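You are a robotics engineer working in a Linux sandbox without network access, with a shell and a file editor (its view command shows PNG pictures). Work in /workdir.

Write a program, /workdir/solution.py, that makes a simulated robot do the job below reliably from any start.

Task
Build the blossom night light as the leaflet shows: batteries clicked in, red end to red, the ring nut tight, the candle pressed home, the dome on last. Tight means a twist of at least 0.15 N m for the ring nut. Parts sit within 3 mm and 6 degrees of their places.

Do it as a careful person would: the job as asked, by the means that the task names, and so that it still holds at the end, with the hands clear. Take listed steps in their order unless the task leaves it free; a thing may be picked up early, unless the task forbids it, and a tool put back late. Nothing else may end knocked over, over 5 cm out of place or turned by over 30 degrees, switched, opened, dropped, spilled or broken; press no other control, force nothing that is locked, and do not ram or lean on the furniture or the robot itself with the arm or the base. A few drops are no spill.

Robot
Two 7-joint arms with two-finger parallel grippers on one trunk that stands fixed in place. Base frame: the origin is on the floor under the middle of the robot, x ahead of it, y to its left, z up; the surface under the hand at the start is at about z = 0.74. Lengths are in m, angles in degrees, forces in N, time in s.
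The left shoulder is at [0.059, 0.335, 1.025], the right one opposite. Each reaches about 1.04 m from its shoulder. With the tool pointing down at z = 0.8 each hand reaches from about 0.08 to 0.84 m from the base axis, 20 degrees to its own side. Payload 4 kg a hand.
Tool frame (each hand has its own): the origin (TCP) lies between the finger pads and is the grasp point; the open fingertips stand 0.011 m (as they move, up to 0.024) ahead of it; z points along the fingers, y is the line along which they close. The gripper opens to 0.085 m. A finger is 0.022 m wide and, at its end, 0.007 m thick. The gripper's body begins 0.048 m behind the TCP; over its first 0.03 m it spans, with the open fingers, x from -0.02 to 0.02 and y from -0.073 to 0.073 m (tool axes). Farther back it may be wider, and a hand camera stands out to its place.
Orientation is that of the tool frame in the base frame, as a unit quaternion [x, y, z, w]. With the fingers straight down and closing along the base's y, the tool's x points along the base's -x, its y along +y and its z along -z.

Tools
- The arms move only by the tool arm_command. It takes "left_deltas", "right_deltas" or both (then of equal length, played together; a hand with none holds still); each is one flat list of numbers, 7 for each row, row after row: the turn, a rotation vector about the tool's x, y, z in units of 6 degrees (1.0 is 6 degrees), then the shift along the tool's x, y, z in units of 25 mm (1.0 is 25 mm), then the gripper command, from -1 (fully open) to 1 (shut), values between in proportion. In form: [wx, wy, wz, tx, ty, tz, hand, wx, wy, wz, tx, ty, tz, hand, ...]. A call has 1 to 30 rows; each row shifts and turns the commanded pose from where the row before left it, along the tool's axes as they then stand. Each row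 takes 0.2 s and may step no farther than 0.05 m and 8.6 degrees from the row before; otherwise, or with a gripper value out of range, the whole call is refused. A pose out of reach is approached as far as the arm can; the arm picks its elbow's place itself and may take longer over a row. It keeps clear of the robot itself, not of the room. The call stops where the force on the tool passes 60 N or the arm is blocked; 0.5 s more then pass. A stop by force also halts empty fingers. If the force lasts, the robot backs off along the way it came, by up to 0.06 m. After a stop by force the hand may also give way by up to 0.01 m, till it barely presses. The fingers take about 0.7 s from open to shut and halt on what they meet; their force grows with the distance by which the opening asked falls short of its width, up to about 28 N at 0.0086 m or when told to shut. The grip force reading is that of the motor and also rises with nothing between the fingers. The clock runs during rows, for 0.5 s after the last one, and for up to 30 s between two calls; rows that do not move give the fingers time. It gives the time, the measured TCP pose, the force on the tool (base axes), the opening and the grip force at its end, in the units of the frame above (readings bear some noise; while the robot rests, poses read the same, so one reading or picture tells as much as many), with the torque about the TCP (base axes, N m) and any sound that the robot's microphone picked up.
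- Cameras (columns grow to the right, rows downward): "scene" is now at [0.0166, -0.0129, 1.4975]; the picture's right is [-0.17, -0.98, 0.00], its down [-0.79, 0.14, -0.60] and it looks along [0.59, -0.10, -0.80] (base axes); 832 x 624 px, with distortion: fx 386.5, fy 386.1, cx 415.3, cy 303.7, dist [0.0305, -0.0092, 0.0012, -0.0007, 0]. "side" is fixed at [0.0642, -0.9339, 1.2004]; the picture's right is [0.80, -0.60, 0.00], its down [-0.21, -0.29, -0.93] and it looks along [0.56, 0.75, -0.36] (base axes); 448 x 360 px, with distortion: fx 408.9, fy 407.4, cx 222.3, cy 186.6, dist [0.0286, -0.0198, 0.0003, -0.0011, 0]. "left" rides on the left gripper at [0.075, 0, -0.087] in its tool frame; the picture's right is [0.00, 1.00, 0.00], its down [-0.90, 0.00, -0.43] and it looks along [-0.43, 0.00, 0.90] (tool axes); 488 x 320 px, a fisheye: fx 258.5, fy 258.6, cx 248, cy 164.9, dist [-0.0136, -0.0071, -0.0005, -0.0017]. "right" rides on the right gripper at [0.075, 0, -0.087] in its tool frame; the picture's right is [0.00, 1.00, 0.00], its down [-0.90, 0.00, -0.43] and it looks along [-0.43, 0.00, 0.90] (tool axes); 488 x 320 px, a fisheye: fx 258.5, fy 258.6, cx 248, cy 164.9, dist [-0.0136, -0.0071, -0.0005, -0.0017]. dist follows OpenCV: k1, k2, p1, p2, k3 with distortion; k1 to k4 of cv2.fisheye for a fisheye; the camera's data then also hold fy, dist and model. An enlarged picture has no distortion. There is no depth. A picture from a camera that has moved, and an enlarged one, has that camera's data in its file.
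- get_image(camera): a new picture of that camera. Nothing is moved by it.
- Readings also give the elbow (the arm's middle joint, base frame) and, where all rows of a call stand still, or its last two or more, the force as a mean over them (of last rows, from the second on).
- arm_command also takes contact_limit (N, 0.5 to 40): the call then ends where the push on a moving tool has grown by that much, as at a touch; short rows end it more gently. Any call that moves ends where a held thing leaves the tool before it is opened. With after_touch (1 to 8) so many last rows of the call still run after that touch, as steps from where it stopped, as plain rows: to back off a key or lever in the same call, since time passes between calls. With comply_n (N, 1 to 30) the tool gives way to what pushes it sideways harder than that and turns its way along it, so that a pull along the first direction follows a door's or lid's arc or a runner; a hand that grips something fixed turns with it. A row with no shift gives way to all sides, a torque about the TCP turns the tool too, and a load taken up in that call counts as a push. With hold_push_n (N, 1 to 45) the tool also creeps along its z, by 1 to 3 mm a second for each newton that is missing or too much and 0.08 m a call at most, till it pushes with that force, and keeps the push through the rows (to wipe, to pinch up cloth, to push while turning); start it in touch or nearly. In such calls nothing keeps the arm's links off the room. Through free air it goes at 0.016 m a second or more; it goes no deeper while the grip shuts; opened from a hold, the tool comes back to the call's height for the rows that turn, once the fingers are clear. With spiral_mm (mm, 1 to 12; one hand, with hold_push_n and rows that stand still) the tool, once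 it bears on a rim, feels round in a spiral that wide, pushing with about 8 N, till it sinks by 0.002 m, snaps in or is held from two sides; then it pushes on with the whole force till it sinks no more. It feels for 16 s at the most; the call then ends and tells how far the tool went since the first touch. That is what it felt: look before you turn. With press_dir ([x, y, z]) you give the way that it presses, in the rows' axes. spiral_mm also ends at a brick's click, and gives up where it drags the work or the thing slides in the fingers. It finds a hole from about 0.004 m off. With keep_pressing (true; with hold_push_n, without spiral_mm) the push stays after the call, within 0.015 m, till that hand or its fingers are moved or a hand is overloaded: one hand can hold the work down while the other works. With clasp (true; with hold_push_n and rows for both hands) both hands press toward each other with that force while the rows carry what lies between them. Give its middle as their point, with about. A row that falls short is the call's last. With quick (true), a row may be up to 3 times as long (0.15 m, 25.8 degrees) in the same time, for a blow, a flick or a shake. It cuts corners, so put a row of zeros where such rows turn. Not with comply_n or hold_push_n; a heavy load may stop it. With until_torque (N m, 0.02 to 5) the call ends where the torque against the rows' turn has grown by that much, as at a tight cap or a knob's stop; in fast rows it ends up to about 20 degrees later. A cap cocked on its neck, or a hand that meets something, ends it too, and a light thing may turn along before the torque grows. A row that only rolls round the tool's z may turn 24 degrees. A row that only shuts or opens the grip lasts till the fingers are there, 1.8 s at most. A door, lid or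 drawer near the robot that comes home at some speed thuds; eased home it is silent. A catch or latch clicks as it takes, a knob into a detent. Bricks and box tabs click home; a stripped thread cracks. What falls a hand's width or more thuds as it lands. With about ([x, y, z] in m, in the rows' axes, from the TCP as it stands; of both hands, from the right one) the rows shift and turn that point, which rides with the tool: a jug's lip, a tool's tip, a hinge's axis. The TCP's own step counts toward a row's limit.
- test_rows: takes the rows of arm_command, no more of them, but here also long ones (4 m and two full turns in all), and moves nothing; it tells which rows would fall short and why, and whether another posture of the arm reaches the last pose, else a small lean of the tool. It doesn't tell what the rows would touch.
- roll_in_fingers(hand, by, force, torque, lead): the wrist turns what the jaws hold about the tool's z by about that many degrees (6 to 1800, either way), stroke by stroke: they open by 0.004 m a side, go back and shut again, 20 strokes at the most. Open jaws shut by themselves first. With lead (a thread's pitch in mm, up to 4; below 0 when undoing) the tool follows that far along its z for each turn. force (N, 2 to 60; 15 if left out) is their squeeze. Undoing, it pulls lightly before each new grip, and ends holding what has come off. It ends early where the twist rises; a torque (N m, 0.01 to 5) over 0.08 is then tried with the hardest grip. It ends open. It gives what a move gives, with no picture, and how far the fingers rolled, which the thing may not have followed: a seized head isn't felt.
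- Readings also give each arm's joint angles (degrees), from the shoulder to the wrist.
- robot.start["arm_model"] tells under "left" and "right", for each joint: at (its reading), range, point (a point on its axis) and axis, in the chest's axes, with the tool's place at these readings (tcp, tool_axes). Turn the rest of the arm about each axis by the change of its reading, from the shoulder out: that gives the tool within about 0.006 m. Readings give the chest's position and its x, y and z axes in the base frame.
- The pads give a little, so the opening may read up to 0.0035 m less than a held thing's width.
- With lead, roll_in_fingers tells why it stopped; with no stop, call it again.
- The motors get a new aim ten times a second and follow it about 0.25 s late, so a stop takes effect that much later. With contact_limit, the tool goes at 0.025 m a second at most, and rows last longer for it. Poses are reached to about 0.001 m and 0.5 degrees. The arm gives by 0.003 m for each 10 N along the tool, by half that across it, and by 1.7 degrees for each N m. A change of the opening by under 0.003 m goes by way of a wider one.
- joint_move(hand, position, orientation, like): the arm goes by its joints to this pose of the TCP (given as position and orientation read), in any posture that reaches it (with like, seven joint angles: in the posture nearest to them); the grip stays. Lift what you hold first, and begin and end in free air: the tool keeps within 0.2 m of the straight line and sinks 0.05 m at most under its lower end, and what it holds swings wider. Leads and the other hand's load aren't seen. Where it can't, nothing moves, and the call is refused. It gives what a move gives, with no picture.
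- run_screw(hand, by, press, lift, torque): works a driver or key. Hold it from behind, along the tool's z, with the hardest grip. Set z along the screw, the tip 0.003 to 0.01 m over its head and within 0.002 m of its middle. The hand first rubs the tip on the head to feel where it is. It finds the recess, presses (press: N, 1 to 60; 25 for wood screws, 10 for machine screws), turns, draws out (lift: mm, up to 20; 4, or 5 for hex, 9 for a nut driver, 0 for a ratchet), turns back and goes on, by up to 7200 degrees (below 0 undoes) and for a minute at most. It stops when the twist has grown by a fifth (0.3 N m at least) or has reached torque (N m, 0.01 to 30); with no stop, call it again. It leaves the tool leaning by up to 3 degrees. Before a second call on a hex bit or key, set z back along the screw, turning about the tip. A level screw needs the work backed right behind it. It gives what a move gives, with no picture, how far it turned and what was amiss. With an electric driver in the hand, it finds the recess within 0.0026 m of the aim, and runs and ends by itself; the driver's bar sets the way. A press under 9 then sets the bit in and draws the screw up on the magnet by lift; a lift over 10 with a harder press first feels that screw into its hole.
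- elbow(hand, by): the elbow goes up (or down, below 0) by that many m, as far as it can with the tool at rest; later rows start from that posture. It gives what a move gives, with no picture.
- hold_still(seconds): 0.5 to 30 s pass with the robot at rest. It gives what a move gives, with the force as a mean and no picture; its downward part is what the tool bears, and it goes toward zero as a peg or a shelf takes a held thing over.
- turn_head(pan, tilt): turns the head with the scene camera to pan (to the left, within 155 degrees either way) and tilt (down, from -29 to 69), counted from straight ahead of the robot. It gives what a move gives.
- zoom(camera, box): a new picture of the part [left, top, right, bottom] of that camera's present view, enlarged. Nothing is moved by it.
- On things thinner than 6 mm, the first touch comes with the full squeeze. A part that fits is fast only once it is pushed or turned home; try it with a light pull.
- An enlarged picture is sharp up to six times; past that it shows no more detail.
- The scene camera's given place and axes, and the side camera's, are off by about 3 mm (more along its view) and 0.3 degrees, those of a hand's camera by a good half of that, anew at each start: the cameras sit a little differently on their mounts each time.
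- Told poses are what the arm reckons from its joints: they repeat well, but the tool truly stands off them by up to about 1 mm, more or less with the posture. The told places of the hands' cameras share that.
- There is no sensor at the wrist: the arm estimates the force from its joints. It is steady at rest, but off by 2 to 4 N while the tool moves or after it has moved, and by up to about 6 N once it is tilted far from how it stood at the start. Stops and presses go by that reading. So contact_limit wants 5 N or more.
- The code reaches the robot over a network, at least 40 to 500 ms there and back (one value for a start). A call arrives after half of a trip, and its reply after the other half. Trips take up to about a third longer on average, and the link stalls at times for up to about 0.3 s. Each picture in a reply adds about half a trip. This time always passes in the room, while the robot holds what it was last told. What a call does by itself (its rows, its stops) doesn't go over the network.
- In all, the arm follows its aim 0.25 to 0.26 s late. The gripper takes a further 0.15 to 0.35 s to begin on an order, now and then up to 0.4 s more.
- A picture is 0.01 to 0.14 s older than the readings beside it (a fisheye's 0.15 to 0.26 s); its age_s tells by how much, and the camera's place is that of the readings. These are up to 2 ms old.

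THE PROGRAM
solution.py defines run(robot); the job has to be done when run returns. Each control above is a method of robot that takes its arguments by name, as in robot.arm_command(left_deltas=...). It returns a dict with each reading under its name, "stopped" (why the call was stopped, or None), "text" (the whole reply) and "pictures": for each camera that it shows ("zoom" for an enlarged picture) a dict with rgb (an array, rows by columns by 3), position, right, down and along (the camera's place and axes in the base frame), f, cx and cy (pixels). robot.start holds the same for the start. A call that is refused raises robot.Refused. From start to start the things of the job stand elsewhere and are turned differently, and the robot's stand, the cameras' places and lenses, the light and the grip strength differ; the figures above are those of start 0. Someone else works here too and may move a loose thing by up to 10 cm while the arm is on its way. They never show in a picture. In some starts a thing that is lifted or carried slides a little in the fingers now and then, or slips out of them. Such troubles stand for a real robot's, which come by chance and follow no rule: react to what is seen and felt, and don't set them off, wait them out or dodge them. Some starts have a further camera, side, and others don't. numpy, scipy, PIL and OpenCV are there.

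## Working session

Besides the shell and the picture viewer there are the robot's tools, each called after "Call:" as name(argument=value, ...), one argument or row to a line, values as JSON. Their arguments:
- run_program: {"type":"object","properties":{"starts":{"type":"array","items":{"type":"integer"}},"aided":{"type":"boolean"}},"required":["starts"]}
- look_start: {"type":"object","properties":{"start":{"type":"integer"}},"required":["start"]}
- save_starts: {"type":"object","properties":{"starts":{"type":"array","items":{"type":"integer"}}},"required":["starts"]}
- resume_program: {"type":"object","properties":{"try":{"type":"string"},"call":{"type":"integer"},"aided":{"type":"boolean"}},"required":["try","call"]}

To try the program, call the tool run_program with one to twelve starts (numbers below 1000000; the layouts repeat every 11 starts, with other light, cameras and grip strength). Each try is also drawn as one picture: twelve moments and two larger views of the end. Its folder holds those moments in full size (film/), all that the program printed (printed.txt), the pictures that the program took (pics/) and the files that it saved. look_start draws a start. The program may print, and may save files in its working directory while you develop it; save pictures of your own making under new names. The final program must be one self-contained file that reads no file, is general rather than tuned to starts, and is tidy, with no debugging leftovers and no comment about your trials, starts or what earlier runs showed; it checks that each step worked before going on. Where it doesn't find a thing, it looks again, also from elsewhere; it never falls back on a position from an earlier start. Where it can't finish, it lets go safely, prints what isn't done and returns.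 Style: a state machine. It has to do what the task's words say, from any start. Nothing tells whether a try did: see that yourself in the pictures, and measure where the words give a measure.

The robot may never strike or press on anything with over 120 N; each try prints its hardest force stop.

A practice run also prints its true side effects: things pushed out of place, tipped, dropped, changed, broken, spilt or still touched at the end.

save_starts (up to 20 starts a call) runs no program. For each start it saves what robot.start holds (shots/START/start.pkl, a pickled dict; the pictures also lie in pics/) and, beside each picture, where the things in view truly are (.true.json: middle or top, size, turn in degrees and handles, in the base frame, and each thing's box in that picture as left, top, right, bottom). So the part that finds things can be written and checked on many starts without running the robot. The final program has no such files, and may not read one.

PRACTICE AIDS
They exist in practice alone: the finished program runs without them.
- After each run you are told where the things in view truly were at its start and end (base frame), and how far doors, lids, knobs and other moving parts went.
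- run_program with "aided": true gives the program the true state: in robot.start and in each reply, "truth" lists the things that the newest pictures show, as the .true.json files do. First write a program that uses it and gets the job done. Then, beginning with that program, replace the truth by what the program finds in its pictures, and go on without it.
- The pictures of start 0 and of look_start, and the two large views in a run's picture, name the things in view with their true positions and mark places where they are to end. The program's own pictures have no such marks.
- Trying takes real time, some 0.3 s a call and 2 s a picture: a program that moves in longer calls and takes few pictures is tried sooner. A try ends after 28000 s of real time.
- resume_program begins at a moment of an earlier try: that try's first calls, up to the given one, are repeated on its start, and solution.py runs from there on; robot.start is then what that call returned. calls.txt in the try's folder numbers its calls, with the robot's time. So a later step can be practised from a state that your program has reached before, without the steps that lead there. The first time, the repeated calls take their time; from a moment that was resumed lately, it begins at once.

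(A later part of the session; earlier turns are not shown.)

```bash
cd /workdir && cat src/h_bench.py; cat ov.py
```

```text
# ------------------------------------------------------------------------------- knowing what is on the table

class Bench:
    """The robot and what it knows of the table: fixtures, loose parts, the lamp and what has been fitted to it."""

    def __init__(self, robot):
        self.robot = robot
        self.readings = dict(robot.start)
        self.arms = [Arm(robot, name, self.readings) for name in ('left', 'right')]
        self.head = None
        self.boards = {}
        self.lamp = None
        self.fitted = {}
        self.loose = []
        self.bare = None

    @property
    def frames(self):
        return {'lamp': self.lamp, 'rack': self.boards.get('rack'), 'room': Pose(np.zeros(3))}

    @property
    def built(self):
        return [Thing(thing.kind, self.lamp @ thing.pose) for thing in self.fitted.values()]

    @property
    def fixtures(self):
        decks = {'deck': thing.pose for thing in self.loose + self.built if thing.kind == 'deck'}
        return {**self.boards, **decks, 'base': self.lamp}

    def room(self, without=None):
        things = [Thing(kind, pose) for kind, pose in self.boards.items()] + [t for t in self.loose if t is not without]
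        if self.lamp:
            things += [Thing('base', self.lamp)] + [thing for thing in self.built if thing.kind != 'battery']
        return Room(things)

    def park(self, arm):
        spot = Pose(vec(0.43, 0.67 * arm.side, 1.03 if arm.held else 0.95), tool_rotation(40 * arm.side))
        if norm(arm.pose.p - spot.p) > 0.01 and not arm.tangled:
            arm.travel(spot, self.room())
        if arm.tangled:
            arm.untangle(spot + Z * (1.05 - spot.p[2]))

    def go(self, arm, pose, without=None):
        """Moves one arm to a pose once the other is out of its way."""
        self.park(self.arms[arm is self.arms[0]])
        arm.travel(arm.pulled_in(pose), self.room(without))

    def free_pose(self, arm, pose):
        """The lowest pose over a given one that the open hand reaches with room round it."""
        room = self.room()
        for rise in np.arange(0, 0.3, 0.01):
            raised = arm.pulled_in(pose + Z * rise)
            if room.hand_clearance(raised, 0.085) > 12 * MM:
                return raised
        raise Hitch('no room for the hand')

    def viewpoint(self, arm, point, height, facing=None):
        """A pose from which a hand's camera has a point in the middle of its picture."""
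        if facing is None:
            facing = heading(point - arm.shoulder) if abs(arm.roll) > 120 else heading(arm.pose.R[:, 0])
        pose = arm.pulled_in(Pose(point + Z * height, tool_rotation(facing)))
        if arm.comfort(pose) is None:
            pose = Pose(pose.p, tool_rotation(heading(point - arm.shoulder)))
        return self.free_pose(arm, pose)

    def nearest_arm(self, point):
        return min(self.arms, key=lambda arm: norm(flat(point - arm.shoulder)))

    # ---- the head camera

    def overview(self):
        """Enlarged pictures of the whole table, with the arms out of the way."""
        for arm in self.arms:
            self.park(arm)
        return [self.head.look(vec(x, y, TABLE), 0.21) for x in (0.76, 0.4) for y in (0.38, -0.42, -0.02)]

    def survey(self, views=None):
        """Finds everything afresh."""
        overhead = stitched(views or self.overview())
        table = area = table_area(overhead)
        self.boards = find_boards(overhead, table)
        leaflet = find_leaflet(overhead, table)
        if leaflet:
            self.boards['leaflet'] = leaflet
            area = table & ~overhead.outline(pieces_of('leaflet', leaflet))
        self.lamp = self.spot_lamp(overhead, area) or self.lamp
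        if self.lamp is None:
            raise Hitch('the base is not to be seen')
        self.loose = []
        for kind, find, where in (('deck', find_deck, area), ('dome', find_dome, table)):
            pose = None if kind in self.fitted else find(overhead, where)
            self.loose += [Thing(kind, pose)] if pose else []
        self.adopt(overhead, table)
        bare = (overhead.mask('grey') * area > 0.5).astype(np.uint8)
        self.bare = overhead, cv2.distanceTransform(bare, cv2.DIST_L2, 3) * MM

    def adopt(self, overhead, table):
        """Adds the parts that an overhead map shows and that are still missing to the loose ones."""
        known = self.loose + [thing for thing in self.built if thing.kind != 'deck']
        if 'deck' not in self.fitted:
            known += [Thing('base marks', self.lamp), Thing('post', self.lamp)]
        for thing in find_loose(overhead, self.fixtures, table, known):
            parts = [other for other in self.loose + self.built if other.kind in MARKS]
            if sum(other.kind == thing.kind for other in parts) < WANTED[thing.kind] and all(
                    norm(thing.middle - other.middle) > 15 * MM for other in parts):
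                self.loose.append(thing)

    def bare_spots(self, radius, step):
        """Points on the table round which the head camera saw nothing within a radius."""
        overhead, distance = self.bare
        spots = table_grid(step)
        columns, rows = overhead.project(spots).astype(int).T
        return spots[distance[rows, columns] > radius]

    def spot_lamp(self, overhead, area):
        """The lamp's pose anywhere in an overhead map, or None."""
        middle = level(find_ring(overhead, 'walnut', area, 76 * MM, 90 * MM, TABLE + RIM_TOP), TABLE)
        if any(thing.kind in PICKS for thing in self.built):
            return self.read_lamp(overhead, upright(middle, self.lamp.yaw), 30)
        return self.read_lamp(overhead, upright(middle), 180)

    def read_lamp(self, view, pose, spread, hidden=()):
        """The lamp's pose near a given one, or None. With no spread, or with picks over its marks, it keeps its yaw."""
        parts = [thing for thing in self.fitted.values() if thing.kind != 'deck']
        for _ in range(2):
            if 'deck' in self.fitted:
                covers = [piece for t in parts if t.kind != 'battery' for piece in hull_of(t.kind, pose @ t.pose)]
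            else:
                covers = [piece for t in parts if spread < 90 for piece in pieces_of(t.kind, pose @ t.pose)]
                covers.append(pieces_of('post', pose)[0])
            seen, marked = locate('lamp' if 'deck' in self.fitted else 'base', [view], pose, spread, [*hidden, *covers])
            if seen and (spread == 0 or (marked < 0.35 and any(thing.kind in PICKS for thing in parts))):
                return upright(seen.p, pose.yaw)
            if marked < 0.3:
                return None
            if not parts or (norm(seen.p - pose.p) < 3 * MM and abs(wrap(seen.yaw - pose.yaw)) < 4):
                break
            pose, spread = seen, 5
        return seen

    def glance_at_lamp(self):
        """Checks with the head camera that the lamp still stands where it did."""
        overhead = self.head.look(self.lamp.p + Z * RIM_TOP, 0.2).overhead(self.lamp.p, (0.25, 0.25), MM)
        area = ~overhead.outline(pieces_of('leaflet', self.boards['leaflet']) if 'leaflet' in self.boards else [])
        seen = self.spot_lamp(overhead, area)
        if seen and (norm(seen.p - self.lamp.p) > 5 * MM or abs(wrap(seen.yaw - self.lamp.yaw)) > 5):
            self.lamp = seen

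    # ---- the hand cameras

    def calibrate(self):
        """Finds how each camera sits on its mount, from the holes of the deck and of the rack."""
        self.readings.update(self.robot.turn_head(pan=-3, tilt=53))
        self.head = Camera(self.robot, 'scene', self.robot.get_image(camera='scene')['pictures']['scene'])
        views = self.overview()
        self.head.balance_on(views, table_grid(0.015))
        self.survey(views)
        targets = {kind: pose for kind, pose in self.fixtures.items() if kind in HOLES}
        if not targets:
            raise Hitch('neither the deck nor the rack is to be seen')
        measured = {}
        for arm in self.arms:
            kind = min(targets, key=lambda k: norm(targets[k].p - arm.shoulder))
            measured[kind] = self.calibrate_hand(arm, kind, targets[kind])
        views, sightings = self.overview(), []
        for (kind, pose), view in itertools.product(measured.items(), views):
            seen = view.shows(pose.p) and locate(kind, [view], targets[kind], 0)[0]
            if seen and norm(seen.p - targets[kind].p) < 4 * MM:
                shown, pixels = hole_pixels(view, seen(HOLES[kind]))
                sightings += [(view, pose(HOLES[kind][shown]), pixels)] if shown else []
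        self.head.calibrate(sightings)
        for view in views:
            view.pose = self.head.corrected(view, self.head.error)
        self.survey(views)

    def calibrate_hand(self, arm, kind, pose):
        """Calibrates a hand's camera on three views of the deck or the rack, whose pose it returns."""
        views, sightings = [], []
        for angle in (-110, 0, 110):
            self.go(arm, self.viewpoint(arm, pose.p, 0.15, heading(pose.p - arm.shoulder) + angle))
            views.append(arm.camera.look(pose.p, 0.13))
        arm.camera.balance_on(views, self.bare_spots(0.02, 0.008))
        for view in views:
            seen, _ = locate(kind, [view], pose, 5)
            shown, pixels = hole_pixels(view, seen(HOLES[kind])) if seen else ([], None)
            if not shown:
                raise Hitch(f'the holes of the {kind} are not to be seen')
            sightings.append((view, HOLES[kind][shown], pixels))
        return arm.camera.calibrate(sightings, seen)

    def two_views(self, arm, hover, point, radius):
        """Pictures of a point from a pose and, before that, with the camera rolled round to one side."""
        views = []
        for pose in (hover.turned(turn(hover.axis, -70 if arm.roll_at(hover) > 0 else 70)), hover):
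            self.go(arm, self.free_pose(arm, pose))
            views.append(arm.camera.look(point, radius))
        return views

    def measure(self, arm, thing, hover):
        """Updates a loose thing's pose from close by."""
        size = {'deck': 0.12, 'dome': 0.07}.get(thing.kind, 0.06)
        views = self.two_views(arm, hover, thing.pose(Z * GRIPS[thing.kind][0] * MM * 0.8), size)
        if thing.kind == 'deck':
            pose, score = locate('deck', views, thing.pose, 180)
        elif thing.kind == 'dome':
            matches = [Match('knob', view, thing.pose, 25 * MM, 128) for view in views]
            pose, score = fit(matches, thing.pose, sliding(), sigmas=(10, 6, 3, 2, 1, 1))
        else:
            for chosen in (views, views[1:], views[:1]):
                pose, score = measure_loose(thing, chosen, self.fixtures)
                if score > 0.6:
                    break
        if score < 0.45:
            raise Hitch(f'the {thing.kind} is not where it was')
        thing.pose = pose

    def watch_lamp(self, arm, spread=10):
        """Updates the lamp's pose with a hand's camera from where the hand is. Returns the picture."""
        view = arm.camera.look(self.lamp.p + Z * 0.04, 0.11)
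        seen = self.read_lamp(view, self.lamp, spread, arm.load)
        if seen is None:
            raise Hitch('the lamp is not where it was')
        self.lamp = seen
        return view

    def watch_rack(self, arm, hole):
        view = arm.camera.look(hole, 0.09)
        hidden = [piece for thing in self.loose if thing.kind in MARKS for piece in hull_of(thing.kind, thing.pose)]
        pose, marked = locate('rack', [view], self.boards['rack'], 0, hidden + arm.load)
        if marked < 0.3:
            raise Hitch('the rack is not where it was')
        self.boards['rack'] = pose

    def watch_load(self, arm, since):
        """Updates the pose of the part in a hand's fingers, which it may have changed since it was 'gripped',
        'carried', 'pushed' against something or 'sighted'. Returns the picture if that shows the part."""
        grasp, tool = arm.held, arm.pose
        pose, pivot = tool @ grasp.pose, tool(grasp.point)
        large = grasp.kind in ('deck', 'dome')
        corners = np.vstack(arm.load)
        view = arm.camera.look((corners.min(0) + corners.max(0)) / 2 - Z * 0.01, 0.12 if large else 0.05)
        across, closing, _ = tool.R.T
        if since != 'gripped':
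            swings = {'carried': (3, 0.7), 'pushed': (6, 4), 'sighted': (0.3, 0.3)}[since]
            freedoms = shifts(across * MM, closing * 0.4 * MM, Z * 2 * MM) + turns(closing * swings[0], across * swings[1])
        elif grasp.kind in PICKS and pose.tilt < 30:
            freedoms, pivot = sliding(0.4 * MM) + turns(X * 2, Y * 2), pose.p
        else:
            freedoms = sliding(1.5 * MM) + turns(closing * 0.5, across * 0.5, Z * 1)
        if grasp.kind in ('leaf', 'deck'):
            freedoms += turns(pose.axis * 20)
        behind = [thing for thing in self.loose + self.built if thing.kind in MARKS]
        matches = [Match(kind, view, pose, pixels=200 if large else 128, behind=behind)
                   for kind in [grasp.kind] + ['deck marks'] * (grasp.kind == 'deck')]
        before = np.mean([match.score(pose) for match in matches])
        pose, score = fit(matches, pose, freedoms, pivot)
        if score > min(0.75, max(before + 0.08, 0.4)):
            grasp.pose = tool.inverse() @ pose
        return view if score > 0.4 else None

    def sight_stem(self, arm):
        """Finds which way a held pick points by showing it to the head camera from two sides, as its petals can hide
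        its stem from the hand's own camera."""
        grasp, eye = arm.held, self.head.nominal.pose.p
        behind = min(self.bare_spots(0.035, 0.02), key=lambda spot: norm(spot - vec(0.55, 0.05 * arm.side, TABLE)))
        spot, sight = behind + 0.2 * (eye - behind), unit(behind - eye)
        planes = []
        for side in sorted((-45, 45), key=lambda side: abs(wrap(side - heading(arm.pose.R[:, 0])))):
            rotation = tool_rotation(heading(sight) + side)
            rotation = swing(rotation @ grasp.pose.axis, Z) @ rotation
            self.go(arm, Pose(spot - rotation @ grasp.pose.p, rotation))
            part = arm.pose @ grasp.pose
            match = Match(grasp.kind, self.head.look(part(Z * 0.025), 0.08), part, pixels=128, hidden=arm.fingers)
            freedoms = shifts(*match.view.pose.R.T[:2] * 4 * MM) + turns(sight * 10, cross(sight, Z) * 3)
            seen, score = fit([match], part, freedoms, arm.pose(grasp.point), (6, 4, 2, 2, 1, 1))
            planes += [cross(sight, seen.axis) @ arm.pose.R] * (score > 0.4)
        if len(planes) == 2:
            axis = cross(*planes)
            grasp.pose = grasp.pose.turned(swing(grasp.pose.axis, axis * (axis @ grasp.pose.axis)), grasp.point)

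    def search(self, kinds):
        """Looks for a part from above with the hand cameras, where the head camera cannot see it."""
        for x, y in itertools.product((0.7, 0.45), (-0.35, -0.1, 0.15, 0.35)):
            spot = vec(x, y, TABLE)
            arm = self.nearest_arm(spot)
            self.go(arm, self.viewpoint(arm, spot, 0.27, heading(spot - arm.shoulder)))
            overhead = arm.camera.look(spot, 0.25).overhead(spot, (0.25, 0.25), 0.8 * MM)
            self.adopt(overhead, table_area(overhead))
            if any(thing.kind in kinds for thing in self.loose):
                return
        raise Hitch(f'no {" or ".join(kinds)} is to be seen')




# ---- development overlay
import re as _re, pickle as _pk, time as _time, traceback as _tb
HITCHES = 4
SKIP = {}
_LOG = open('log.txt', 'w', buffering=1)
_S = {'truth': [], 'call': 0, 'pic': 0, 't': 0, 'all': {}}
def log(*a): print(*a, file=_LOG)
def fv(v, k=1000, d=1): return '[' + ' '.join(f'{x*k:.{d}f}' for x in v) + ']'
_NAME = {'pink': 'blossom pick', 'yellow': 'blossom pick', 'leaf': 'leaf pick', 'battery': 'battery', 'nut': 'ring nut', 'candle': 'electric candle', 'deck': 'deck', 'dome': 'dome', 'base': 'lamp base'}
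_MID = {'pink': 25.5, 'yellow': 25.5, 'leaf': 22, 'battery': 0, 'nut': 5.5, 'candle': 42.5, 'deck': 11, 'dome': 77.5, 'base': 32}
def versus(kind, pose, truth=None):
    c = pose(Z * _MID[kind] * MM)
    s = f'{kind} {fv(c)} y{pose.yaw:.1f} t{pose.tilt:.1f} h{heading(pose.axis):.0f}'
    ts = [t for t in (truth or _S['truth']) if t['name'] == _NAME[kind]]
    if ts:
        t = min(ts, key=lambda t: norm(np.array(t['centre']) - c))
        s += f" ERR {fv(c - t['centre'])} true y{t['yaw']:.0f} t{t['tilt']}"
    return s
class Spy:
    def __init__(s, robot): s._r = robot; s.start = robot.start; s.Refused = robot.Refused
    def __getattr__(s, name):
        f = getattr(s._r, name)
        def call(**k):
            r = f(**k); _S['call'] += 1
            if 'truth' in r and r.get('pictures'): _S['truth'] = r['truth']
            if r.get('pictures'):
                _S['pic'] += 1; log(f"  #{_S['call']} pic {k.get('camera')}")
            elif 'time' in r:
                _S['t'] = r['time']
                h = k.get('hand') or ('left' if 'left_deltas' in k else 'right')
                p = Pose(np.array(r[h + '_position']), Rotation.from_quat(r[h + '_orientation']).as_matrix())
                o = {a: b for a, b in k.items() if 'deltas' not in a and a != 'press_dir'}
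                n = len(k.get(h + '_deltas', [])) // 7
                extra = ' '.join(l for l in r['text'].split('\n') if (l.split(':')[0].strip() not in r or 'heard' in l or 'out of reach' in l) and l.strip())
                extra = _re.sub(r'stopped in row (\d+) \(\w+ hand\): ', r'STOP\1 ', extra); extra = _re.sub(r'; the commanded pose (is now the measured one|now lies on[^.]*\.?)', '', extra).replace('the force on the tool changed by as much as was asked', 'touch')[:200]
                o = ' '.join(f'{a[:4]}{b}' for a, b in o.items())
                arm = _S['job'].arms[h == 'right'] if 'job' in _S else None
                log(f"  #{_S['call']} {r['time']:.0f}s {h[0]}{n} {fv(p.p)} f{heading(p.R[:,0]):.0f} l{between(p.axis,-Z):.0f} op{r[h+'_opening']*1000:.1f} F{fv(r[h+'_ft_force'],1,0)} j7 {r[h+'_joint angles'][0]:.0f},{r[h+'_joint angles'][1]:.0f},{r[h+'_joint angles'][6]:.0f}/{arm.side*arm.roll_at(p) if arm else 0:.0f} {o} {extra or r['stopped'] or ''}")
            return r
        return call
def _after(cls, name, report):
    f = getattr(cls, name)
    def g(self, *a, **k):
        t0 = _time.process_time(); r = f(self, *a, **k)
        try: report(self, r, _time.process_time() - t0, *a)
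        except Exception: log(_tb.format_exc())
        return r
    setattr(cls, name, g)
def _show(j, p, thing):
    if p is None: return f'NO PLAN {thing.kind} {fv(thing.pose.p)}'
    put = j.frames[p.place.frame] @ p.put
    return f'plan {thing.kind} {fv(thing.pose.p, d=0)} t{thing.pose.tilt:.0f} {p.arm.name} c{p.cost:.1f} w{p.grasp.width*1000:.0f} take f{heading(p.take.R[:,0]):.0f} l{between(p.take.axis,-Z):.0f} -> {p.place.frame} {p.place.slot or ""} f{heading(put.R[:,0]):.0f} l{between(put.axis,-Z):.0f}'
_DUMP = open('cases.pkl', 'wb')
def _dump(what, **k): _pk.dump(dict(what=what, **k), _DUMP); _DUMP.flush()
def inhand(arm):
    ts = [t for t in _S['truth'] if t['name'] == _NAME[arm.held.kind]]
    if not ts: return ''
    t = min(ts, key=lambda t: norm(np.array(t['centre']) - arm.pose.p))
    return 'TRUEin ' + fv(arm.pose.inverse()(t['centre']))
_look = Camera.look
def _lk(self, *a):
    v = _look(self, *a)
    j = _S['job']; P = lambda p: p and (p.p, p.R); arm = {a.name: a for a in j.arms}.get(self.name)
    v.call = _S['call']
    _dump('view', call=v.call, cam=self.name, pose=P(v.pose), f=v.focal, c=v.centre, balance=self.balance, hidden=v.hidden, truth=_S['truth'], tool=P(v.mount), opening=arm and arm.opening,
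          held=arm and arm.held and (arm.held.kind, P(arm.held.pose), arm.held.point, arm.held.width), lamp=P(j.lamp), boards={k: P(p) for k, p in j.boards.items()},
          fitted={k: (t.kind, P(t.pose)) for k, t in j.fitted.items()}, loose=[(t.kind, P(t.pose)) for t in j.loose], why=[f.name for f in _tb.extract_stack()][-6:-1],
          arms={k: x for k, x in j.readings.items() if k.startswith(('left_', 'right_'))}, point=a[0])
    if self.name == 'scene':
        for t in _S['truth']: _S['all'][(t['name'], *np.round(t['centre'], 2))] = t
    return v
Camera.look = _lk
_ov = Bench.overview
def _ovw(self): _S['all'] = {}; return _ov(self)
Bench.overview = _ovw
_after(Bench, 'survey', lambda j, r, dt, *a: log(f'survey {dt:.0f}s boards', {k: (fv(p.p), round(p.yaw, 1)) for k, p in j.boards.items()}, *['\n   ' + versus(t.kind, t.pose, list(_S['all'].values())) + f' s{t.score:.2f}' for t in j.loose + [Thing('base', j.lamp)]]))
_after(Camera, 'calibrate', lambda c, r, dt, s, *a: log('calib', c.name, fv(c.error.p), fv(np.degrees(cv2.Rodrigues(c.error.R)[0].ravel()), 1, 2), [len(x[1]) for x in s], 'place', fv(r.p), round(r.yaw, 1), 'balance', c.balance))
_after(Bench, 'measure', lambda j, r, dt, arm, t, h: log(f'measure {dt:.0f}s', versus(t.kind, t.pose)))
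_after(Bench, 'watch_lamp', lambda j, r, dt, *a: log(f'lamp {dt:.0f}s', versus('base', j.lamp), '|', versus('deck', j.lamp + Z * RIM_TOP) if 'deck' in j.fitted else ''))
_after(Bench, 'glance_at_lamp', lambda j, r, dt, *a: log(f'glance {dt:.0f}s', versus('base', j.lamp)))
_after(Bench, 'watch_rack', lambda j, r, dt, *a: log('rack', fv(j.boards['rack'].p), round(j.boards['rack'].yaw, 1)))
_after(Bench, 'watch_load', lambda j, r, dt, arm, *a: log(f'load {r is not None}', versus(arm.held.kind, arm.pose @ arm.held.pose), 'in', fv(arm.held.pose(Z * _MID[arm.held.kind] * MM)), fv(arm.held.pose.axis[:2], 57.3), inhand(arm)))
_after(Bench, 'sight_stem', lambda j, r, dt, arm: log('sight', versus(arm.held.kind, arm.pose @ arm.held.pose), fv(arm.held.pose.axis[:2], 57.3), inhand(arm)))
_after(Job, 'plan_for', lambda j, r, dt, t, *a: log(_show(j, r, t), f'{dt:.0f}s'))
_after(Job, 'sits', lambda j, r, dt, v, t, *a: log('sits', r, versus(t.kind, j.lamp @ t.pose)))
_fit = fit
def fit(matches, *a, **k):
    r = _fit(matches, *a, **k)
    if matches[0].pixels >= 96 and _S.get('job') and _S['job'].head and matches[0].view.pose.p[2] < 1.4: log(f'    fit {matches[0].kind} {r[1]:.2f}')
    return r
for _n in ('prepare', 'fit_battery', 'fit_deck', 'fit_nut', 'tighten', 'fit_candle', 'fit_leaf', 'fit_blossom', 'inspect', 'fit_dome', 'recover', 'finish'):
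    def _mk(n, f):
        def g(self):
            log(f"=== {n} at {_S['t']:.0f}s call {_S['call']}")
            try: return f(self)
            except Exception as e:
                log('!!!', repr(e)); 
                if not isinstance(e, Hitch): log(_tb.format_exc())
                raise
        return g
    setattr(Job, _n, _mk(_n, getattr(Job, _n)))
def run(robot):
    j = _S['job'] = Job(Spy(robot))
    j.MAX_HITCHES = HITCHES
    for name, state in SKIP.items(): setattr(j, name, lambda state=state: getattr(State, state))
    j.run()
    print('robot time', round(_S['t']), 'calls', _S['call'], 'pics', _S['pic'])
```

```bash
cd /workdir && cat src/c_vision.py src/d_find.py; cat lg.sh pl.sh; ls runs | tail -20
```

```text
# ------------------------------------------------------------------------------------------------------ vision

# Hue and saturation ranges, in a picture balanced so that the table is grey.
COLOURS = {
    'pink': (-34, -2, 0.22, 0.75), 'red': (-4, 9, 0.52, 2), 'walnut': (9, 25, 0.24, 0.92), 'pine': (25, 35, 0.26, 0.57),
    'gold': (34, 52, 0.47, 2), 'lime': (66, 125, 0.16, 2), 'green': (70, 125, 0.22, 2), 'cream': (18, 52, 0.1, 0.34),
    'flame': (28, 44, 0.57, 2), 'paper': (-40, 45, 0.045, 0.16), 'wood': (-15, 26, 0.11, 0.92),
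}


def ramp(value, width):
    return np.clip(value / width + 0.5, 0, 1)


def blur(image, sigma):
    return cv2.GaussianBlur(image, (0, 0), sigma)


class View:
    """A colour-balanced picture without distortion. Its pose has x to the right, y down and z along the view."""

    def __init__(self, rgb, pose, focal, centre):
        self.rgb, self.pose, self.focal, self.centre = rgb, pose, focal, np.asarray(centre, float)
        self.size = rgb.shape[1::-1]
        self.masks = {}
        self.hidden = []

    @property
    def matrix(self):
        return vec([self.focal, 0, self.centre[0]], [0, self.focal, self.centre[1]], [0, 0, 1]) @ self.pose.R.T

    def project(self, points):
        local = (np.asarray(points) - self.pose.p) @ self.pose.R
        return self.focal * local[..., :2] / np.maximum(local[..., 2:], MM) + self.centre

    def ray(self, pixel):
        return unit(self.pose.R @ vec(*(np.asarray(pixel) - self.centre), self.focal))

    def at_height(self, pixel, height):
        ray = self.ray(pixel)
        return self.pose.p + ray * (height - self.pose.p[2]) / ray[2]

    def shows(self, points, margin=0):
        pixels = self.project(points)
        return np.all((pixels > margin) & (pixels < np.array(self.size) - margin), axis=-1)

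    def redrawn(self, rotation, focal, centre, size):
        """The same picture as another camera at the same place would take it; black where nothing is seen."""
        other = View(np.zeros((size[1], size[0], 3), np.float32), Pose(self.pose.p, rotation), focal, centre)
        source = blur(self.rgb, 0.5 * self.focal / focal) if self.focal > 1.3 * focal else self.rgb
        other.hidden = self.hidden
        other.rgb = cv2.warpPerspective(source, other.matrix @ np.linalg.inv(self.matrix), tuple(size))
        return other

    def patch(self, point, radius, pixels):
        """A square view aimed at a point."""
        sight = point - self.pose.p
        return self.redrawn(swing(self.pose.axis, sight) @ self.pose.R, pixels / 2 * norm(sight) / radius,
                            [(pixels - 1) / 2] * 2, (pixels, pixels))

    def overhead(self, middle, half, step):
        """The level plane through a point as a map with x up and y to the left."""
        size = (int(2 * half[1] / step), int(2 * half[0] / step))
        offset = (middle - self.pose.p) / step
        centre = (np.array(size) - 1) / 2 + vec(offset[1], offset[0])
        return self.redrawn(np.column_stack([-Y, -X, -Z]), -offset[2], centre, size)

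    def mask(self, colour):
        """How well each pixel fits a colour, from 0 to 1."""
        if not self.masks:
            hue, saturation, value = cv2.split(cv2.cvtColor(blur(self.rgb, 0.7), cv2.COLOR_RGB2HSV))
            seen = cv2.erode((self.rgb.max(2) > 0).astype(np.float32), np.ones((5, 5)))
            self.masks = {'hue': (hue + 90) % 360 - 90, 'saturation': saturation * value / (value + 0.004),
                          'value': value, 'seen': seen}
        if colour not in self.masks:
            self.masks[colour] = self.classify(colour).astype(np.float32) * self.masks['seen']
        return self.masks[colour]

    def classify(self, colour):
        hue, saturation, value = (self.masks[name] for name in ('hue', 'saturation', 'value'))
        if colour == 'grey':
            return ramp(0.09 - saturation, 0.04) * (1 - self.mask('dark'))
        if colour == 'slate':
            return ramp(0.085 - saturation, 0.04)
        if colour == 'dark':
            return ramp(0.5 - self.shade(40 * MM), 0.15) * ramp(0.35 - saturation, 0.15)
        if colour == 'pit':
            return ramp(0.68 - self.shade(9 * MM), 0.25)
        if colour == 'brass':
            glare = ramp(value - max(0.93, 1.4 * np.median(value)), 0.06) * ((saturation < 0.12) | (abs(hue - 45) < 20))
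            return np.maximum(self.mask('gold'), glare)
        low, high, pale, vivid = COLOURS[colour]
        softness = min(0.07, pale)
        if colour == 'green':
            # A pick's green is deeper or bluer than the deck's, which turns yellower where shade deepens it.
            pale = np.maximum(0.48 - 0.02 * (hue - 80), pale)
        in_hue = ramp(np.minimum(hue - low, high - hue), 3)
        return in_hue * ramp(np.minimum(saturation - pale, vivid - saturation), softness)

    def shade(self, width):
        """Each pixel's brightness as a share of that around it, for dark spots up to a width."""
        size = int(width * self.focal * max(-self.pose.axis[2], 0.6) / max(self.pose.p[2] - TABLE - 0.03, 0.08)) | 1
        value = self.masks['value']
        return value / (cv2.morphologyEx(blur(value, 1), cv2.MORPH_CLOSE, np.ones((size, size))) + 1e-3)

    def blobs(self, colour, least, most, skip=None):
        """Pixel centres of the patches of a colour whose area on the table is in a range (mm²), largest first."""
        mask = (self.mask(colour) > 0.5) & ~self.outline(self.hidden)
        mask = cv2.morphologyEx((mask if skip is None else mask & ~skip).astype(np.uint8), cv2.MORPH_CLOSE,
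                                np.ones((3, 3)))
        _, _, stats, centres = cv2.connectedComponentsWithStats(mask)
        areas = stats[1:, cv2.CC_STAT_AREA] * ((self.pose.p[2] - TABLE) / self.focal / MM) ** 2
        return [centres[i + 1] for i in np.argsort(-areas) if least <= areas[i] <= most]

    def outline(self, pieces, grow=0):
        """The pixels covered by convex pieces, each given as points in the room."""
        canvas = np.zeros(self.size[::-1], np.uint8)
        for points in pieces:
            cv2.fillConvexPoly(canvas, cv2.convexHull(self.project(points).round().astype(np.int32)), 1)
        return cv2.dilate(canvas, np.ones((2 * grow + 1,) * 2)) > 0


def pieces_of(kind, pose):
    return [pose(points) for _, points in SHAPES[kind]]


def hull_of(kind, pose, only=None):
    """The pieces of a thing, or only those of one colour, made a little larger."""
    return [np.vstack([pose(points) + d * 2 * MM for d in (X, -X, Y, -Y)])
            for colour, points in SHAPES[kind] if only in (None, colour)]


def stitched(views):
    """One overhead map of the table from several views out of the same place."""
    maps = [view.overhead(vec(0.63, -0.05, TABLE), (0.45, 0.68), MM) for view in views]
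    for other in maps[1:]:
        seen = cv2.erode((other.rgb.max(2) > 0).astype(np.uint8), np.ones((5, 5))) > 0
        maps[0].rgb[seen] = other.rgb[seen]
    return maps[0]


def filled(mask, gap):
    """A soft mask with its narrow gaps and its holes closed."""
    disc = cv2.getStructuringElement(cv2.MORPH_ELLIPSE, (gap, gap))
    solid = ndimage.binary_fill_holes(cv2.morphologyEx((mask > 0.5).astype(np.uint8), cv2.MORPH_CLOSE, disc))
    return np.maximum(mask, cv2.erode(solid.astype(np.float32), np.ones((3, 3))))


class Match:
    """Compares the drawing of a thing with the colours in one view. It ignores what hidden pieces cover and, where
    other things are behind it, their colours."""

    def __init__(self, kind, view, pose, margin=12 * MM, pixels=96, hidden=(), behind=()):
        self.pieces = SHAPES[kind]
        self.colours = sorted({colour for colour, _ in self.pieces})
        self.points = np.vstack([points for _, points in self.pieces])
        self.ends = np.cumsum([0] + [len(points) for _, points in self.pieces])
        self.middles = np.array([points.mean(0) for _, points in self.pieces])
        middle = (self.points.min(0) + self.points.max(0)) / 2
        radius = np.linalg.norm(self.points - middle, axis=1).max() + margin
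        self.view = view.patch(pose(middle), radius, 2 * pixels)
        self.step = radius / pixels * 2
        self.kind, self.pixels = kind, pixels
        masks = [self.view.mask(colour) for colour in self.colours]
        if kind not in ('nut', 'dome'):
            masks = [mask if colour in ('green', 'pit') else filled(mask, 7) for colour, mask in zip(self.colours, masks)]
        seen = self.view.mask('seen') * ~self.view.outline([*hidden, *view.hidden], 2)
        alike = [[piece for thing in behind for piece in hull_of(thing.kind, thing.pose, colour)] for colour in self.colours]
        self.seen = self.shrink(np.dstack([seen * ~self.view.outline(pieces, 2) for pieces in alike]))
        self.observed = self.shrink(np.dstack(masks)) * self.seen

    def shrink(self, image):
        small = cv2.resize(image.astype(np.float32), (self.pixels,) * 2, interpolation=cv2.INTER_AREA)
        return small.reshape(self.pixels, self.pixels, -1)

    def draw(self, pose):
        corners = (self.view.project(pose(self.points)) * 16).round().clip(-1e6, 1e6).astype(np.int32)
        canvas = np.zeros((2 * self.pixels, 2 * self.pixels, len(self.colours)), np.uint8)
        for i in np.argsort(-np.linalg.norm(pose(self.middles) - self.view.pose.p, axis=1)):
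            paint = [255 * (colour == self.pieces[i][0]) for colour in self.colours]
            cv2.fillConvexPoly(canvas, cv2.convexHull(corners[self.ends[i]:self.ends[i + 1]]), paint, cv2.LINE_8, 4)
        return self.shrink(canvas) / 255 * self.seen

    def misfit(self, pose, sigma):
        return blur(self.draw(pose) - self.observed, sigma).ravel()

    def doubt(self, pose, sigma):
        """The misfit that is to be expected from an outline that is off by a third of a millimetre."""
        edges = np.gradient(blur(self.draw(pose), sigma), axis=(0, 1))
        return norm(np.ravel(edges)) * 0.25 * MM / self.step

    def score(self, pose):
        """1 where the drawing covers its colours and nothing else, 0 where it is beside them."""
        drawn = self.draw(pose)
        near = cv2.dilate(drawn.max(2), np.ones((7, 7)))[..., None]
        return float(np.minimum(drawn, self.observed).sum() / (np.maximum(drawn, self.observed * near).sum() + 1))


def shifts(*directions):
    """Freedoms of a fit: shifts, each as long as it is uncertain."""
    return [(np.asarray(d, float), np.zeros(3)) for d in directions]


def turns(*axes):
    """Freedoms of a fit: turns about axes, each as long (degrees) as it is uncertain."""
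    return [(np.zeros(3), np.radians(a)) for a in axes]


def fit(matches, pose, freedoms, pivot=None, sigmas=(4, 4, 2, 2, 1, 1, 1)):
    """Moves a pose within its freedoms until its drawing lies on the pictures. Returns the pose and its score."""
    moves, spins = (np.array(part) for part in zip(*freedoms))
    pivot = pose.p if pivot is None else pivot
    lever = np.linalg.norm(pose(matches[0].points) - pivot, axis=1).max()
    probes = matches[0].step / (np.linalg.norm(moves, axis=1) + lever * np.linalg.norm(spins, axis=1))

    def moved(amounts):
        return pose.turned(cv2.Rodrigues(amounts @ spins)[0], pivot) + amounts @ moves

    def misfit(amounts, sigma):
        return np.concatenate([match.misfit(moved(amounts), sigma) for match in matches] + [doubt * amounts])

    amounts = np.zeros(len(freedoms))
    for sigma in sigmas:
        doubt = max(match.doubt(moved(amounts), sigma) for match in matches) + 0.1
        error = misfit(amounts, sigma)
        slopes = np.array([(misfit(amounts + probe, sigma) - misfit(amounts - probe, sigma)) / (2 * probe.sum())
                           for probe in np.diag(probes * max(0.6, sigma / 2))])
        step = -np.linalg.solve(slopes @ slopes.T, slopes @ error)
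        amounts = min((amounts + k * step for k in (0, 0.5, 1, 1.7)), key=lambda a: norm(misfit(a, sigma)))
    return moved(amounts), float(np.mean([match.score(moved(amounts)) for match in matches]))


def sliding(reach=20 * MM, yaw=0):
    """Freedoms of a thing that stays on its support."""
    return shifts(X * reach, Y * reach) + (turns(Z * yaw) if yaw else [])


# ---------------------------------------------------------------------------------------------- finding things

@dataclass(eq=False)
class Thing:
    kind: str
    pose: Pose
    score: float = 1.0

    @property
    def lying(self):
        return self.pose.tilt > 30

    @property
    def middle(self):
        return self.pose(Z * MARKS[self.kind].height) if self.kind in MARKS else self.pose.p


@dataclass
class Mark:
    """The patch of colour that gives a loose part away, and how the part lies when it is on its side."""
    colour: str
    least: float
    height: float
    lean: float = 0.0


MARKS = {
    'pink': Mark('pink', 150, 46 * MM, 70), 'yellow': Mark('gold', 150, 46 * MM, 70),
    'nut': Mark('brass', 150, 6 * MM), 'battery': Mark('red', 50, 17 * MM, 90),
    'leaf': Mark('green', 150, 28 * MM, 74), 'candle': Mark('flame', 25, 72 * MM, 90),
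}
WANTED = {'pink': 2, 'yellow': 2, 'nut': 1, 'battery': 2, 'leaf': 4, 'candle': 1}


def support_height(point, fixtures):
    """Height of the surface under a point."""
    for kind, half, top in (('rack', (118, 56), RACK_TOP), ('rest', (115, 37.5), REST_TOP)):
        if kind in fixtures and np.all(np.abs(fixtures[kind].inverse()(point)[:2]) < vec(*half) * MM):
            return TABLE + top
    if 'deck' in fixtures and norm(flat(point - fixtures['deck'].p)) < 75 * MM:
        return fixtures['deck'].p[2] + DECK_TOP
    if 'base' in fixtures and norm(flat(point - fixtures['base'].p)) < 90 * MM:
        return TABLE + (RIM_TOP if norm(flat(point - fixtures['base'].p)) > 61 * MM else 14 * MM)
    return TABLE


def guesses(kind, view, pixel, fixtures):
    """Poses in which a loose part would show its mark at a pixel."""
    mark = MARKS[kind]
    points = np.vstack([points for _, points in SHAPES[kind]])
    spins = (0, 30, 60, 90) if kind == 'leaf' else (0,)
    rotations = [] if kind == 'battery' else [turn(Z, spin) for spin in spins]
    if mark.lean:
        rotations += [turn(Z, a) @ turn(Y, mark.lean) @ turn(Z, spin) for a in range(0, 360, 20) for spin in spins[::2]]
    floors = {support_height(view.at_height(pixel, TABLE + h * MM), fixtures) for h in range(0, 100, 8)}
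    for rotation, floor in itertools.product(rotations, floors):
        height = floor - (points @ rotation.T)[:, 2].min()
        if rotation[2, 2] > 0.99 and kind == 'candle':
            height = TABLE + SOCKET_FLOOR
        elif rotation[2, 2] > 0.99 and kind in PICKS and floor >= TABLE + RACK_TOP:
            height -= PICK_DEPTH
        centre = rotation @ Z * mark.height
        place = view.at_height(pixel, height + centre[2]) - centre
        if len(floors) == 1 or any(support_height(place + d * 8 * MM, fixtures) == floor for d in (X, -X, Y, -Y)):
            yield Pose(place, rotation)


def resting_freedoms(kind, pose):
    if pose.tilt > 30:
        return sliding(yaw=30) + (turns(pose.axis * 60) if kind == 'leaf' else [])
    return sliding(yaw=60 if kind == 'leaf' else 0)


def identify(kind, views, overhead, pixel, fixtures):
    """The best reading of the patch of colour at a pixel of an overhead map as a part of this kind."""
    poses = list(guesses(kind, overhead, pixel, fixtures))
    if not poses:
        return Thing(kind, Pose(np.zeros(3)), 0)
    wide = [Match(kind, view, poses[0], margin=45 * MM) for view in views]
    poses.sort(key=lambda pose: -sum(match.score(pose) for match in wide))
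    found = []
    for pose in [pose for pose in poses if pose.tilt < 30][:2] + [pose for pose in poses if pose.tilt > 30][:2]:
        matches = [Match(kind, view, pose, pixels=64) for view in views]
        pivot = pose(Z * MARKS[kind].height)
        found.append(Thing(kind, *fit(matches, pose, resting_freedoms(kind, pose), pivot, (3, 2, 1, 1))))
        if found[-1].score > 0.8:
            break
    return max(found, key=lambda thing: thing.score - 0.05 * thing.lying)


def find_loose(view, fixtures, table, known=()):
    """The loose parts in an overhead map, besides the known things."""
    found = []
    skip = view.outline([piece for thing in known for piece in pieces_of(thing.kind, thing.pose)], 3) | ~table
    for kinds in (('pink',), ('candle',), ('yellow', 'nut'), ('battery',), ('leaf',)):
        mark = MARKS[kinds[0]]
        for _ in range(2):
            fresh = []
            for pixel in view.blobs(mark.colour, mark.least, 6000, skip):
                thing = max((identify(kind, [view], view, pixel, fixtures) for kind in kinds), key=lambda t: t.score)
                if thing.score > 0.42 and is_free_standing(thing, fixtures) and all(
                        norm(thing.middle - other.middle) > 12 * MM for other in found + fresh):
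                    fresh.append(thing)
            found += fresh
            skip |= view.outline([piece for thing in fresh for piece in pieces_of(thing.kind, thing.pose)], 3)
            if not fresh:
                break
    return sorted(found, key=lambda thing: -thing.score)


def measure_loose(thing, views, fixtures):
    """A part's pose from close views of where it was last seen, and how well it fits them."""
    mark = MARKS[thing.kind]
    overhead = views[-1].overhead(thing.middle, (0.06, 0.06), 0.4 * MM)
    pixels = sorted(overhead.blobs(mark.colour, mark.least, 9000), key=lambda p: norm(p - np.array(overhead.size) / 2))
    found = [identify(thing.kind, views, overhead, pixel, fixtures) for pixel in pixels[:3]]
    found = [t for t in found if t.score > 0.4 and is_free_standing(t, fixtures)]
    if not found:
        return thing.pose, 0
    best = max(found, key=lambda t: t.score - 6 * norm(t.middle - thing.middle))
    matches = [Match(best.kind, view, best.pose, 8 * MM, 128) for view in views]
    freedoms = resting_freedoms(best.kind, best.pose)
    if best.kind in PICKS and not best.lying:
        freedoms += turns(X * 3, Y * 3)
    resting = fit(matches, best.pose, freedoms, best.middle, (3, 2, 1, 1, 1))
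    propped = fit(matches, resting[0], freedoms + shifts(Z * 5 * MM) + turns(X * 8, Y * 8), best.middle, (3, 2, 1, 1, 1))
    return propped if propped[1] > resting[1] + (0.03 if best.lying and best.kind in PICKS else 0.1) else resting


def is_free_standing(thing, fixtures):
    """False for what is only printed on the leaflet or is a fitting of the base."""
    if 'leaflet' in fixtures:
        x, y, _ = fixtures['leaflet'].inverse()(thing.pose.p)
        if x > 8 * MM and abs(y) < 210 * MM:
            return False
    return True


def table_grid(step):
    """Points on the part of the table where things can be."""
    return vec(*itertools.product(np.arange(0.3, 0.85, step), np.arange(-0.5, 0.46, step), [TABLE]))


def table_area(view):
    """The pixels of an overhead map that show the table and what stands on it."""
    grey = cv2.morphologyEx((view.mask('grey') > 0.5).astype(np.uint8), cv2.MORPH_OPEN, np.ones((9, 9)))
    contours, _ = cv2.findContours(grey, cv2.RETR_EXTERNAL, cv2.CHAIN_APPROX_SIMPLE)
    area = np.zeros_like(grey)
    cv2.fillConvexPoly(area, cv2.convexHull(max(contours, key=cv2.contourArea)), 1)
    return area > 0


def find_leaflet(view, table):
    paper = cv2.morphologyEx((blur(view.mask('paper'), 2) > 0.6).astype(np.uint8) * table, cv2.MORPH_OPEN,
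                             np.ones((13, 13)))
    contours, _ = cv2.findContours(paper, cv2.RETR_EXTERNAL, cv2.CHAIN_APPROX_NONE)
    if not contours or cv2.contourArea(cv2.convexHull(max(contours, key=cv2.contourArea))) < 20000:
        return None
    edge = np.array([view.at_height(pixel, TABLE) for pixel in max(contours, key=cv2.contourArea)[::5, 0]])
    front = edge[edge[:, 0] < edge[:, 0].min() + 50 * MM]
    pose = upright(vec(np.median(front[:, 0]), (front[:, 1].min() + front[:, 1].max()) / 2, TABLE))
    return fit([Match('leaflet', view, pose, pixels=200)], pose, sliding(50 * MM, 20))[0]


def find_boards(view, table):
    boards = {}
    for pixel in view.blobs('pine', 8000, 60000, ~table):
        _, labels = cv2.connectedComponents((view.mask('pine') > 0.5).astype(np.uint8))
        rows, columns = np.nonzero(labels)
        label = labels[rows, columns][np.argmin(np.hypot(columns - pixel[0], rows - pixel[1]))]
        corners = cv2.boxPoints(cv2.minAreaRect(np.argwhere(labels == label)[:, ::-1].astype(np.float32)))
        corners = np.array([view.at_height(corner, TABLE + REST_TOP) for corner in corners])
        short, long = sorted((corners[1] - corners[0], corners[2] - corners[1]), key=norm)
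        kind = 'rack' if norm(short) > 100 * MM else 'rest'
        pose = upright(level(corners.mean(0), TABLE), wrap(heading(long) - 90, 180) + 90)
        pose, score = fit([Match(kind, view, pose, 20 * MM, 128)], pose, sliding(yaw=10))
        if score > 0.6:
            boards.setdefault(kind, pose)
    return boards


def find_ring(view, colour, table, inner, outer, height):
    """The middle of the place in an overhead map where a colour best covers a level ring."""
    scale = view.focal / (view.pose.p[2] - height)
    offsets = np.arange(-int(outer * scale), int(outer * scale) + 1)
    radius = np.hypot(offsets, offsets[:, None]) / scale
    cover = cv2.filter2D(view.mask(colour) * table, -1, ((radius > inner) & (radius < outer)).astype(np.float32))
    return view.at_height(cv2.minMaxLoc(cover)[3], height)


def find_deck(view, table):
    middle = find_ring(view, 'lime', table, 20 * MM, 75 * MM, TABLE + DECK_TOP)
    return locate('deck', [view], upright(level(middle, TABLE)), 180)[0]


def locate(kind, views, pose, spread, hidden=()):
    """The pose of the base, the lamp, the deck or the rack near a given one, or None, and how well its small marks
    show. Its outline tells where it is, and the marks tell its yaw within a spread."""
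    outlines = [Match(kind, view, pose, 30 * MM, 160, hidden) for view in views]
    pose, score = fit(outlines, pose, sliding(yaw=10 * (kind == 'rack')), sigmas=(8, 8, 5, 3, 2, 1))
    if score < 0.65:
        return None, 0
    marks = [Match(kind + ' marks', view, pose, 15 * MM, 200, hidden) for view in views]
    starts = [pose.turned(turn(Z, a)) for a in np.arange(-spread, spread + 1, 5)]
    pose = min(starts, key=lambda start: sum(norm(match.misfit(start, 3)) for match in marks))
    pose, _ = fit(marks + outlines * (kind != 'rack'), pose, sliding(yaw=20), sigmas=(5, 3, 2, 1, 1))
    return pose, max(match.score(pose) for match in marks)


def hole_pixels(view, holes):
    """Which of the holes show as clean dark spots near where they are expected, and the pixels of their middles."""
    found = {}
    for i, hole in enumerate(holes):
        if view.shows(hole, 12):
            spot = view.overhead(hole, (9 * MM, 9 * MM), 0.2 * MM)
            value = blur(spot.rgb.max(2), 1)
            rim = np.median(np.concatenate([value[0], value[-1], value[:, 0], value[:, -1]]))
            count, _, stats, centres = cv2.connectedComponentsWithStats((value < 0.68 * rim).astype(np.uint8))
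            round_ones = [k for k in range(1, count) if 22 <= stats[k, 2:4].min() and stats[k, 2:4].max() <= 35
                          and stats[k, 4] > 0.68 * stats[k, 2] * stats[k, 3]]
            if len(round_ones) == 1 and not spot.outline(view.hidden).any():
                found[i] = view.project(spot.at_height(centres[round_ones[0]], hole[2]))
    return list(found), np.array(list(found.values())).reshape(-1, 2)


def find_dome(view, table):
    """The dome is a walnut knob high over a thin brass ring that lies on the bare table."""
    on_table = view.mask('grey') + blur(view.mask('grey'), 12) > 0.4
    brass = cv2.dilate(view.mask('gold') + view.mask('cream') + view.mask('pine'), np.ones((7, 7))) * on_table
    found = []
    for pixel in view.blobs('walnut', 400, 4000):
        pose = upright(level(view.at_height(pixel, TABLE + 143 * MM), TABLE))
        if view.shows(pose.p) and table[tuple(view.project(pose.p).astype(int)[::-1])]:
            pose, score = fit([Match('dome', view, pose, pixels=200)], pose, sliding())
            ring = view.project(pose(lathe((2, 80), sides=60))).astype(np.float32)
            found.append((score + np.mean(cv2.remap(brass, ring[:, :1], ring[:, 1:], cv2.INTER_LINEAR) > 0.5), pose))
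    score, pose = max(found, key=lambda entry: entry[0], default=(0, None))
    return pose if score > 0.6 else None


#!/bin/bash
# lg.sh run from to [width]
grep -v -e ' pic ' -e '^    fit' runs/$1/log.txt | sed -e 's/  */ /g' -e 's/ F\[[^]]*\] j7 [^ ]* *$//' | awk -v a="$2" -v b="$3" '/^ #/{n=substr($1,2)+0} n>=a&&n<=b' | cut -c1-${4:-190}
#!/bin/bash
# pl.sh run from to : compact
./lg.sh $1 $2 $3 400 | grep -E "^(===|!!!|plan|NO|measure|load|sits|lamp|sight|glance)|cont|hold|heard|stopped|reach${5:+|$5}" | sed -E -e 's/stopped in row ([0-9]+) \([a-z]+ hand\): /S\1 /' -e 's/the force on the tool changed.*/touch/' -e 's/STOP/S/' -e 's/^lamp [0-9]s base \[([^]]*) 772.0\] (y[^ ]*) t0.0 h0 ERR (\[[^ ]* [^ ]*) [^]]*\] true (y[^ ]*) t([0-9]*) \|( deck.* (ERR[^]]*\]) true (y[^ ]*).*)?/lamp \1 \2 E\3] \4 t\5/' -e 's/ j7 [^ ]*//' -e 's/^load (True|False) ([a-z]*) \[[^]]*\] y[^ ]* (t[^ ]*) h[^ ]* (ERR \[[^]]*\]) true y[^ ]*/load \1 \3 \4/' -e 's/^load True/load/' -e 's/it sank and bears again, or is held from two sides/sank/' -e 's/; the commanded.*//' | cut -c1-${4:-150}
014_start3
014_start6
014_start7
015_start1
015_start3
015_start6
015_start8
016_start12
016_start14
016_start17
016_start19
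017_start17
018_start11
018_start13
018_start15
018_start16
018_start17
018_start18
018_start20
018_start21
```

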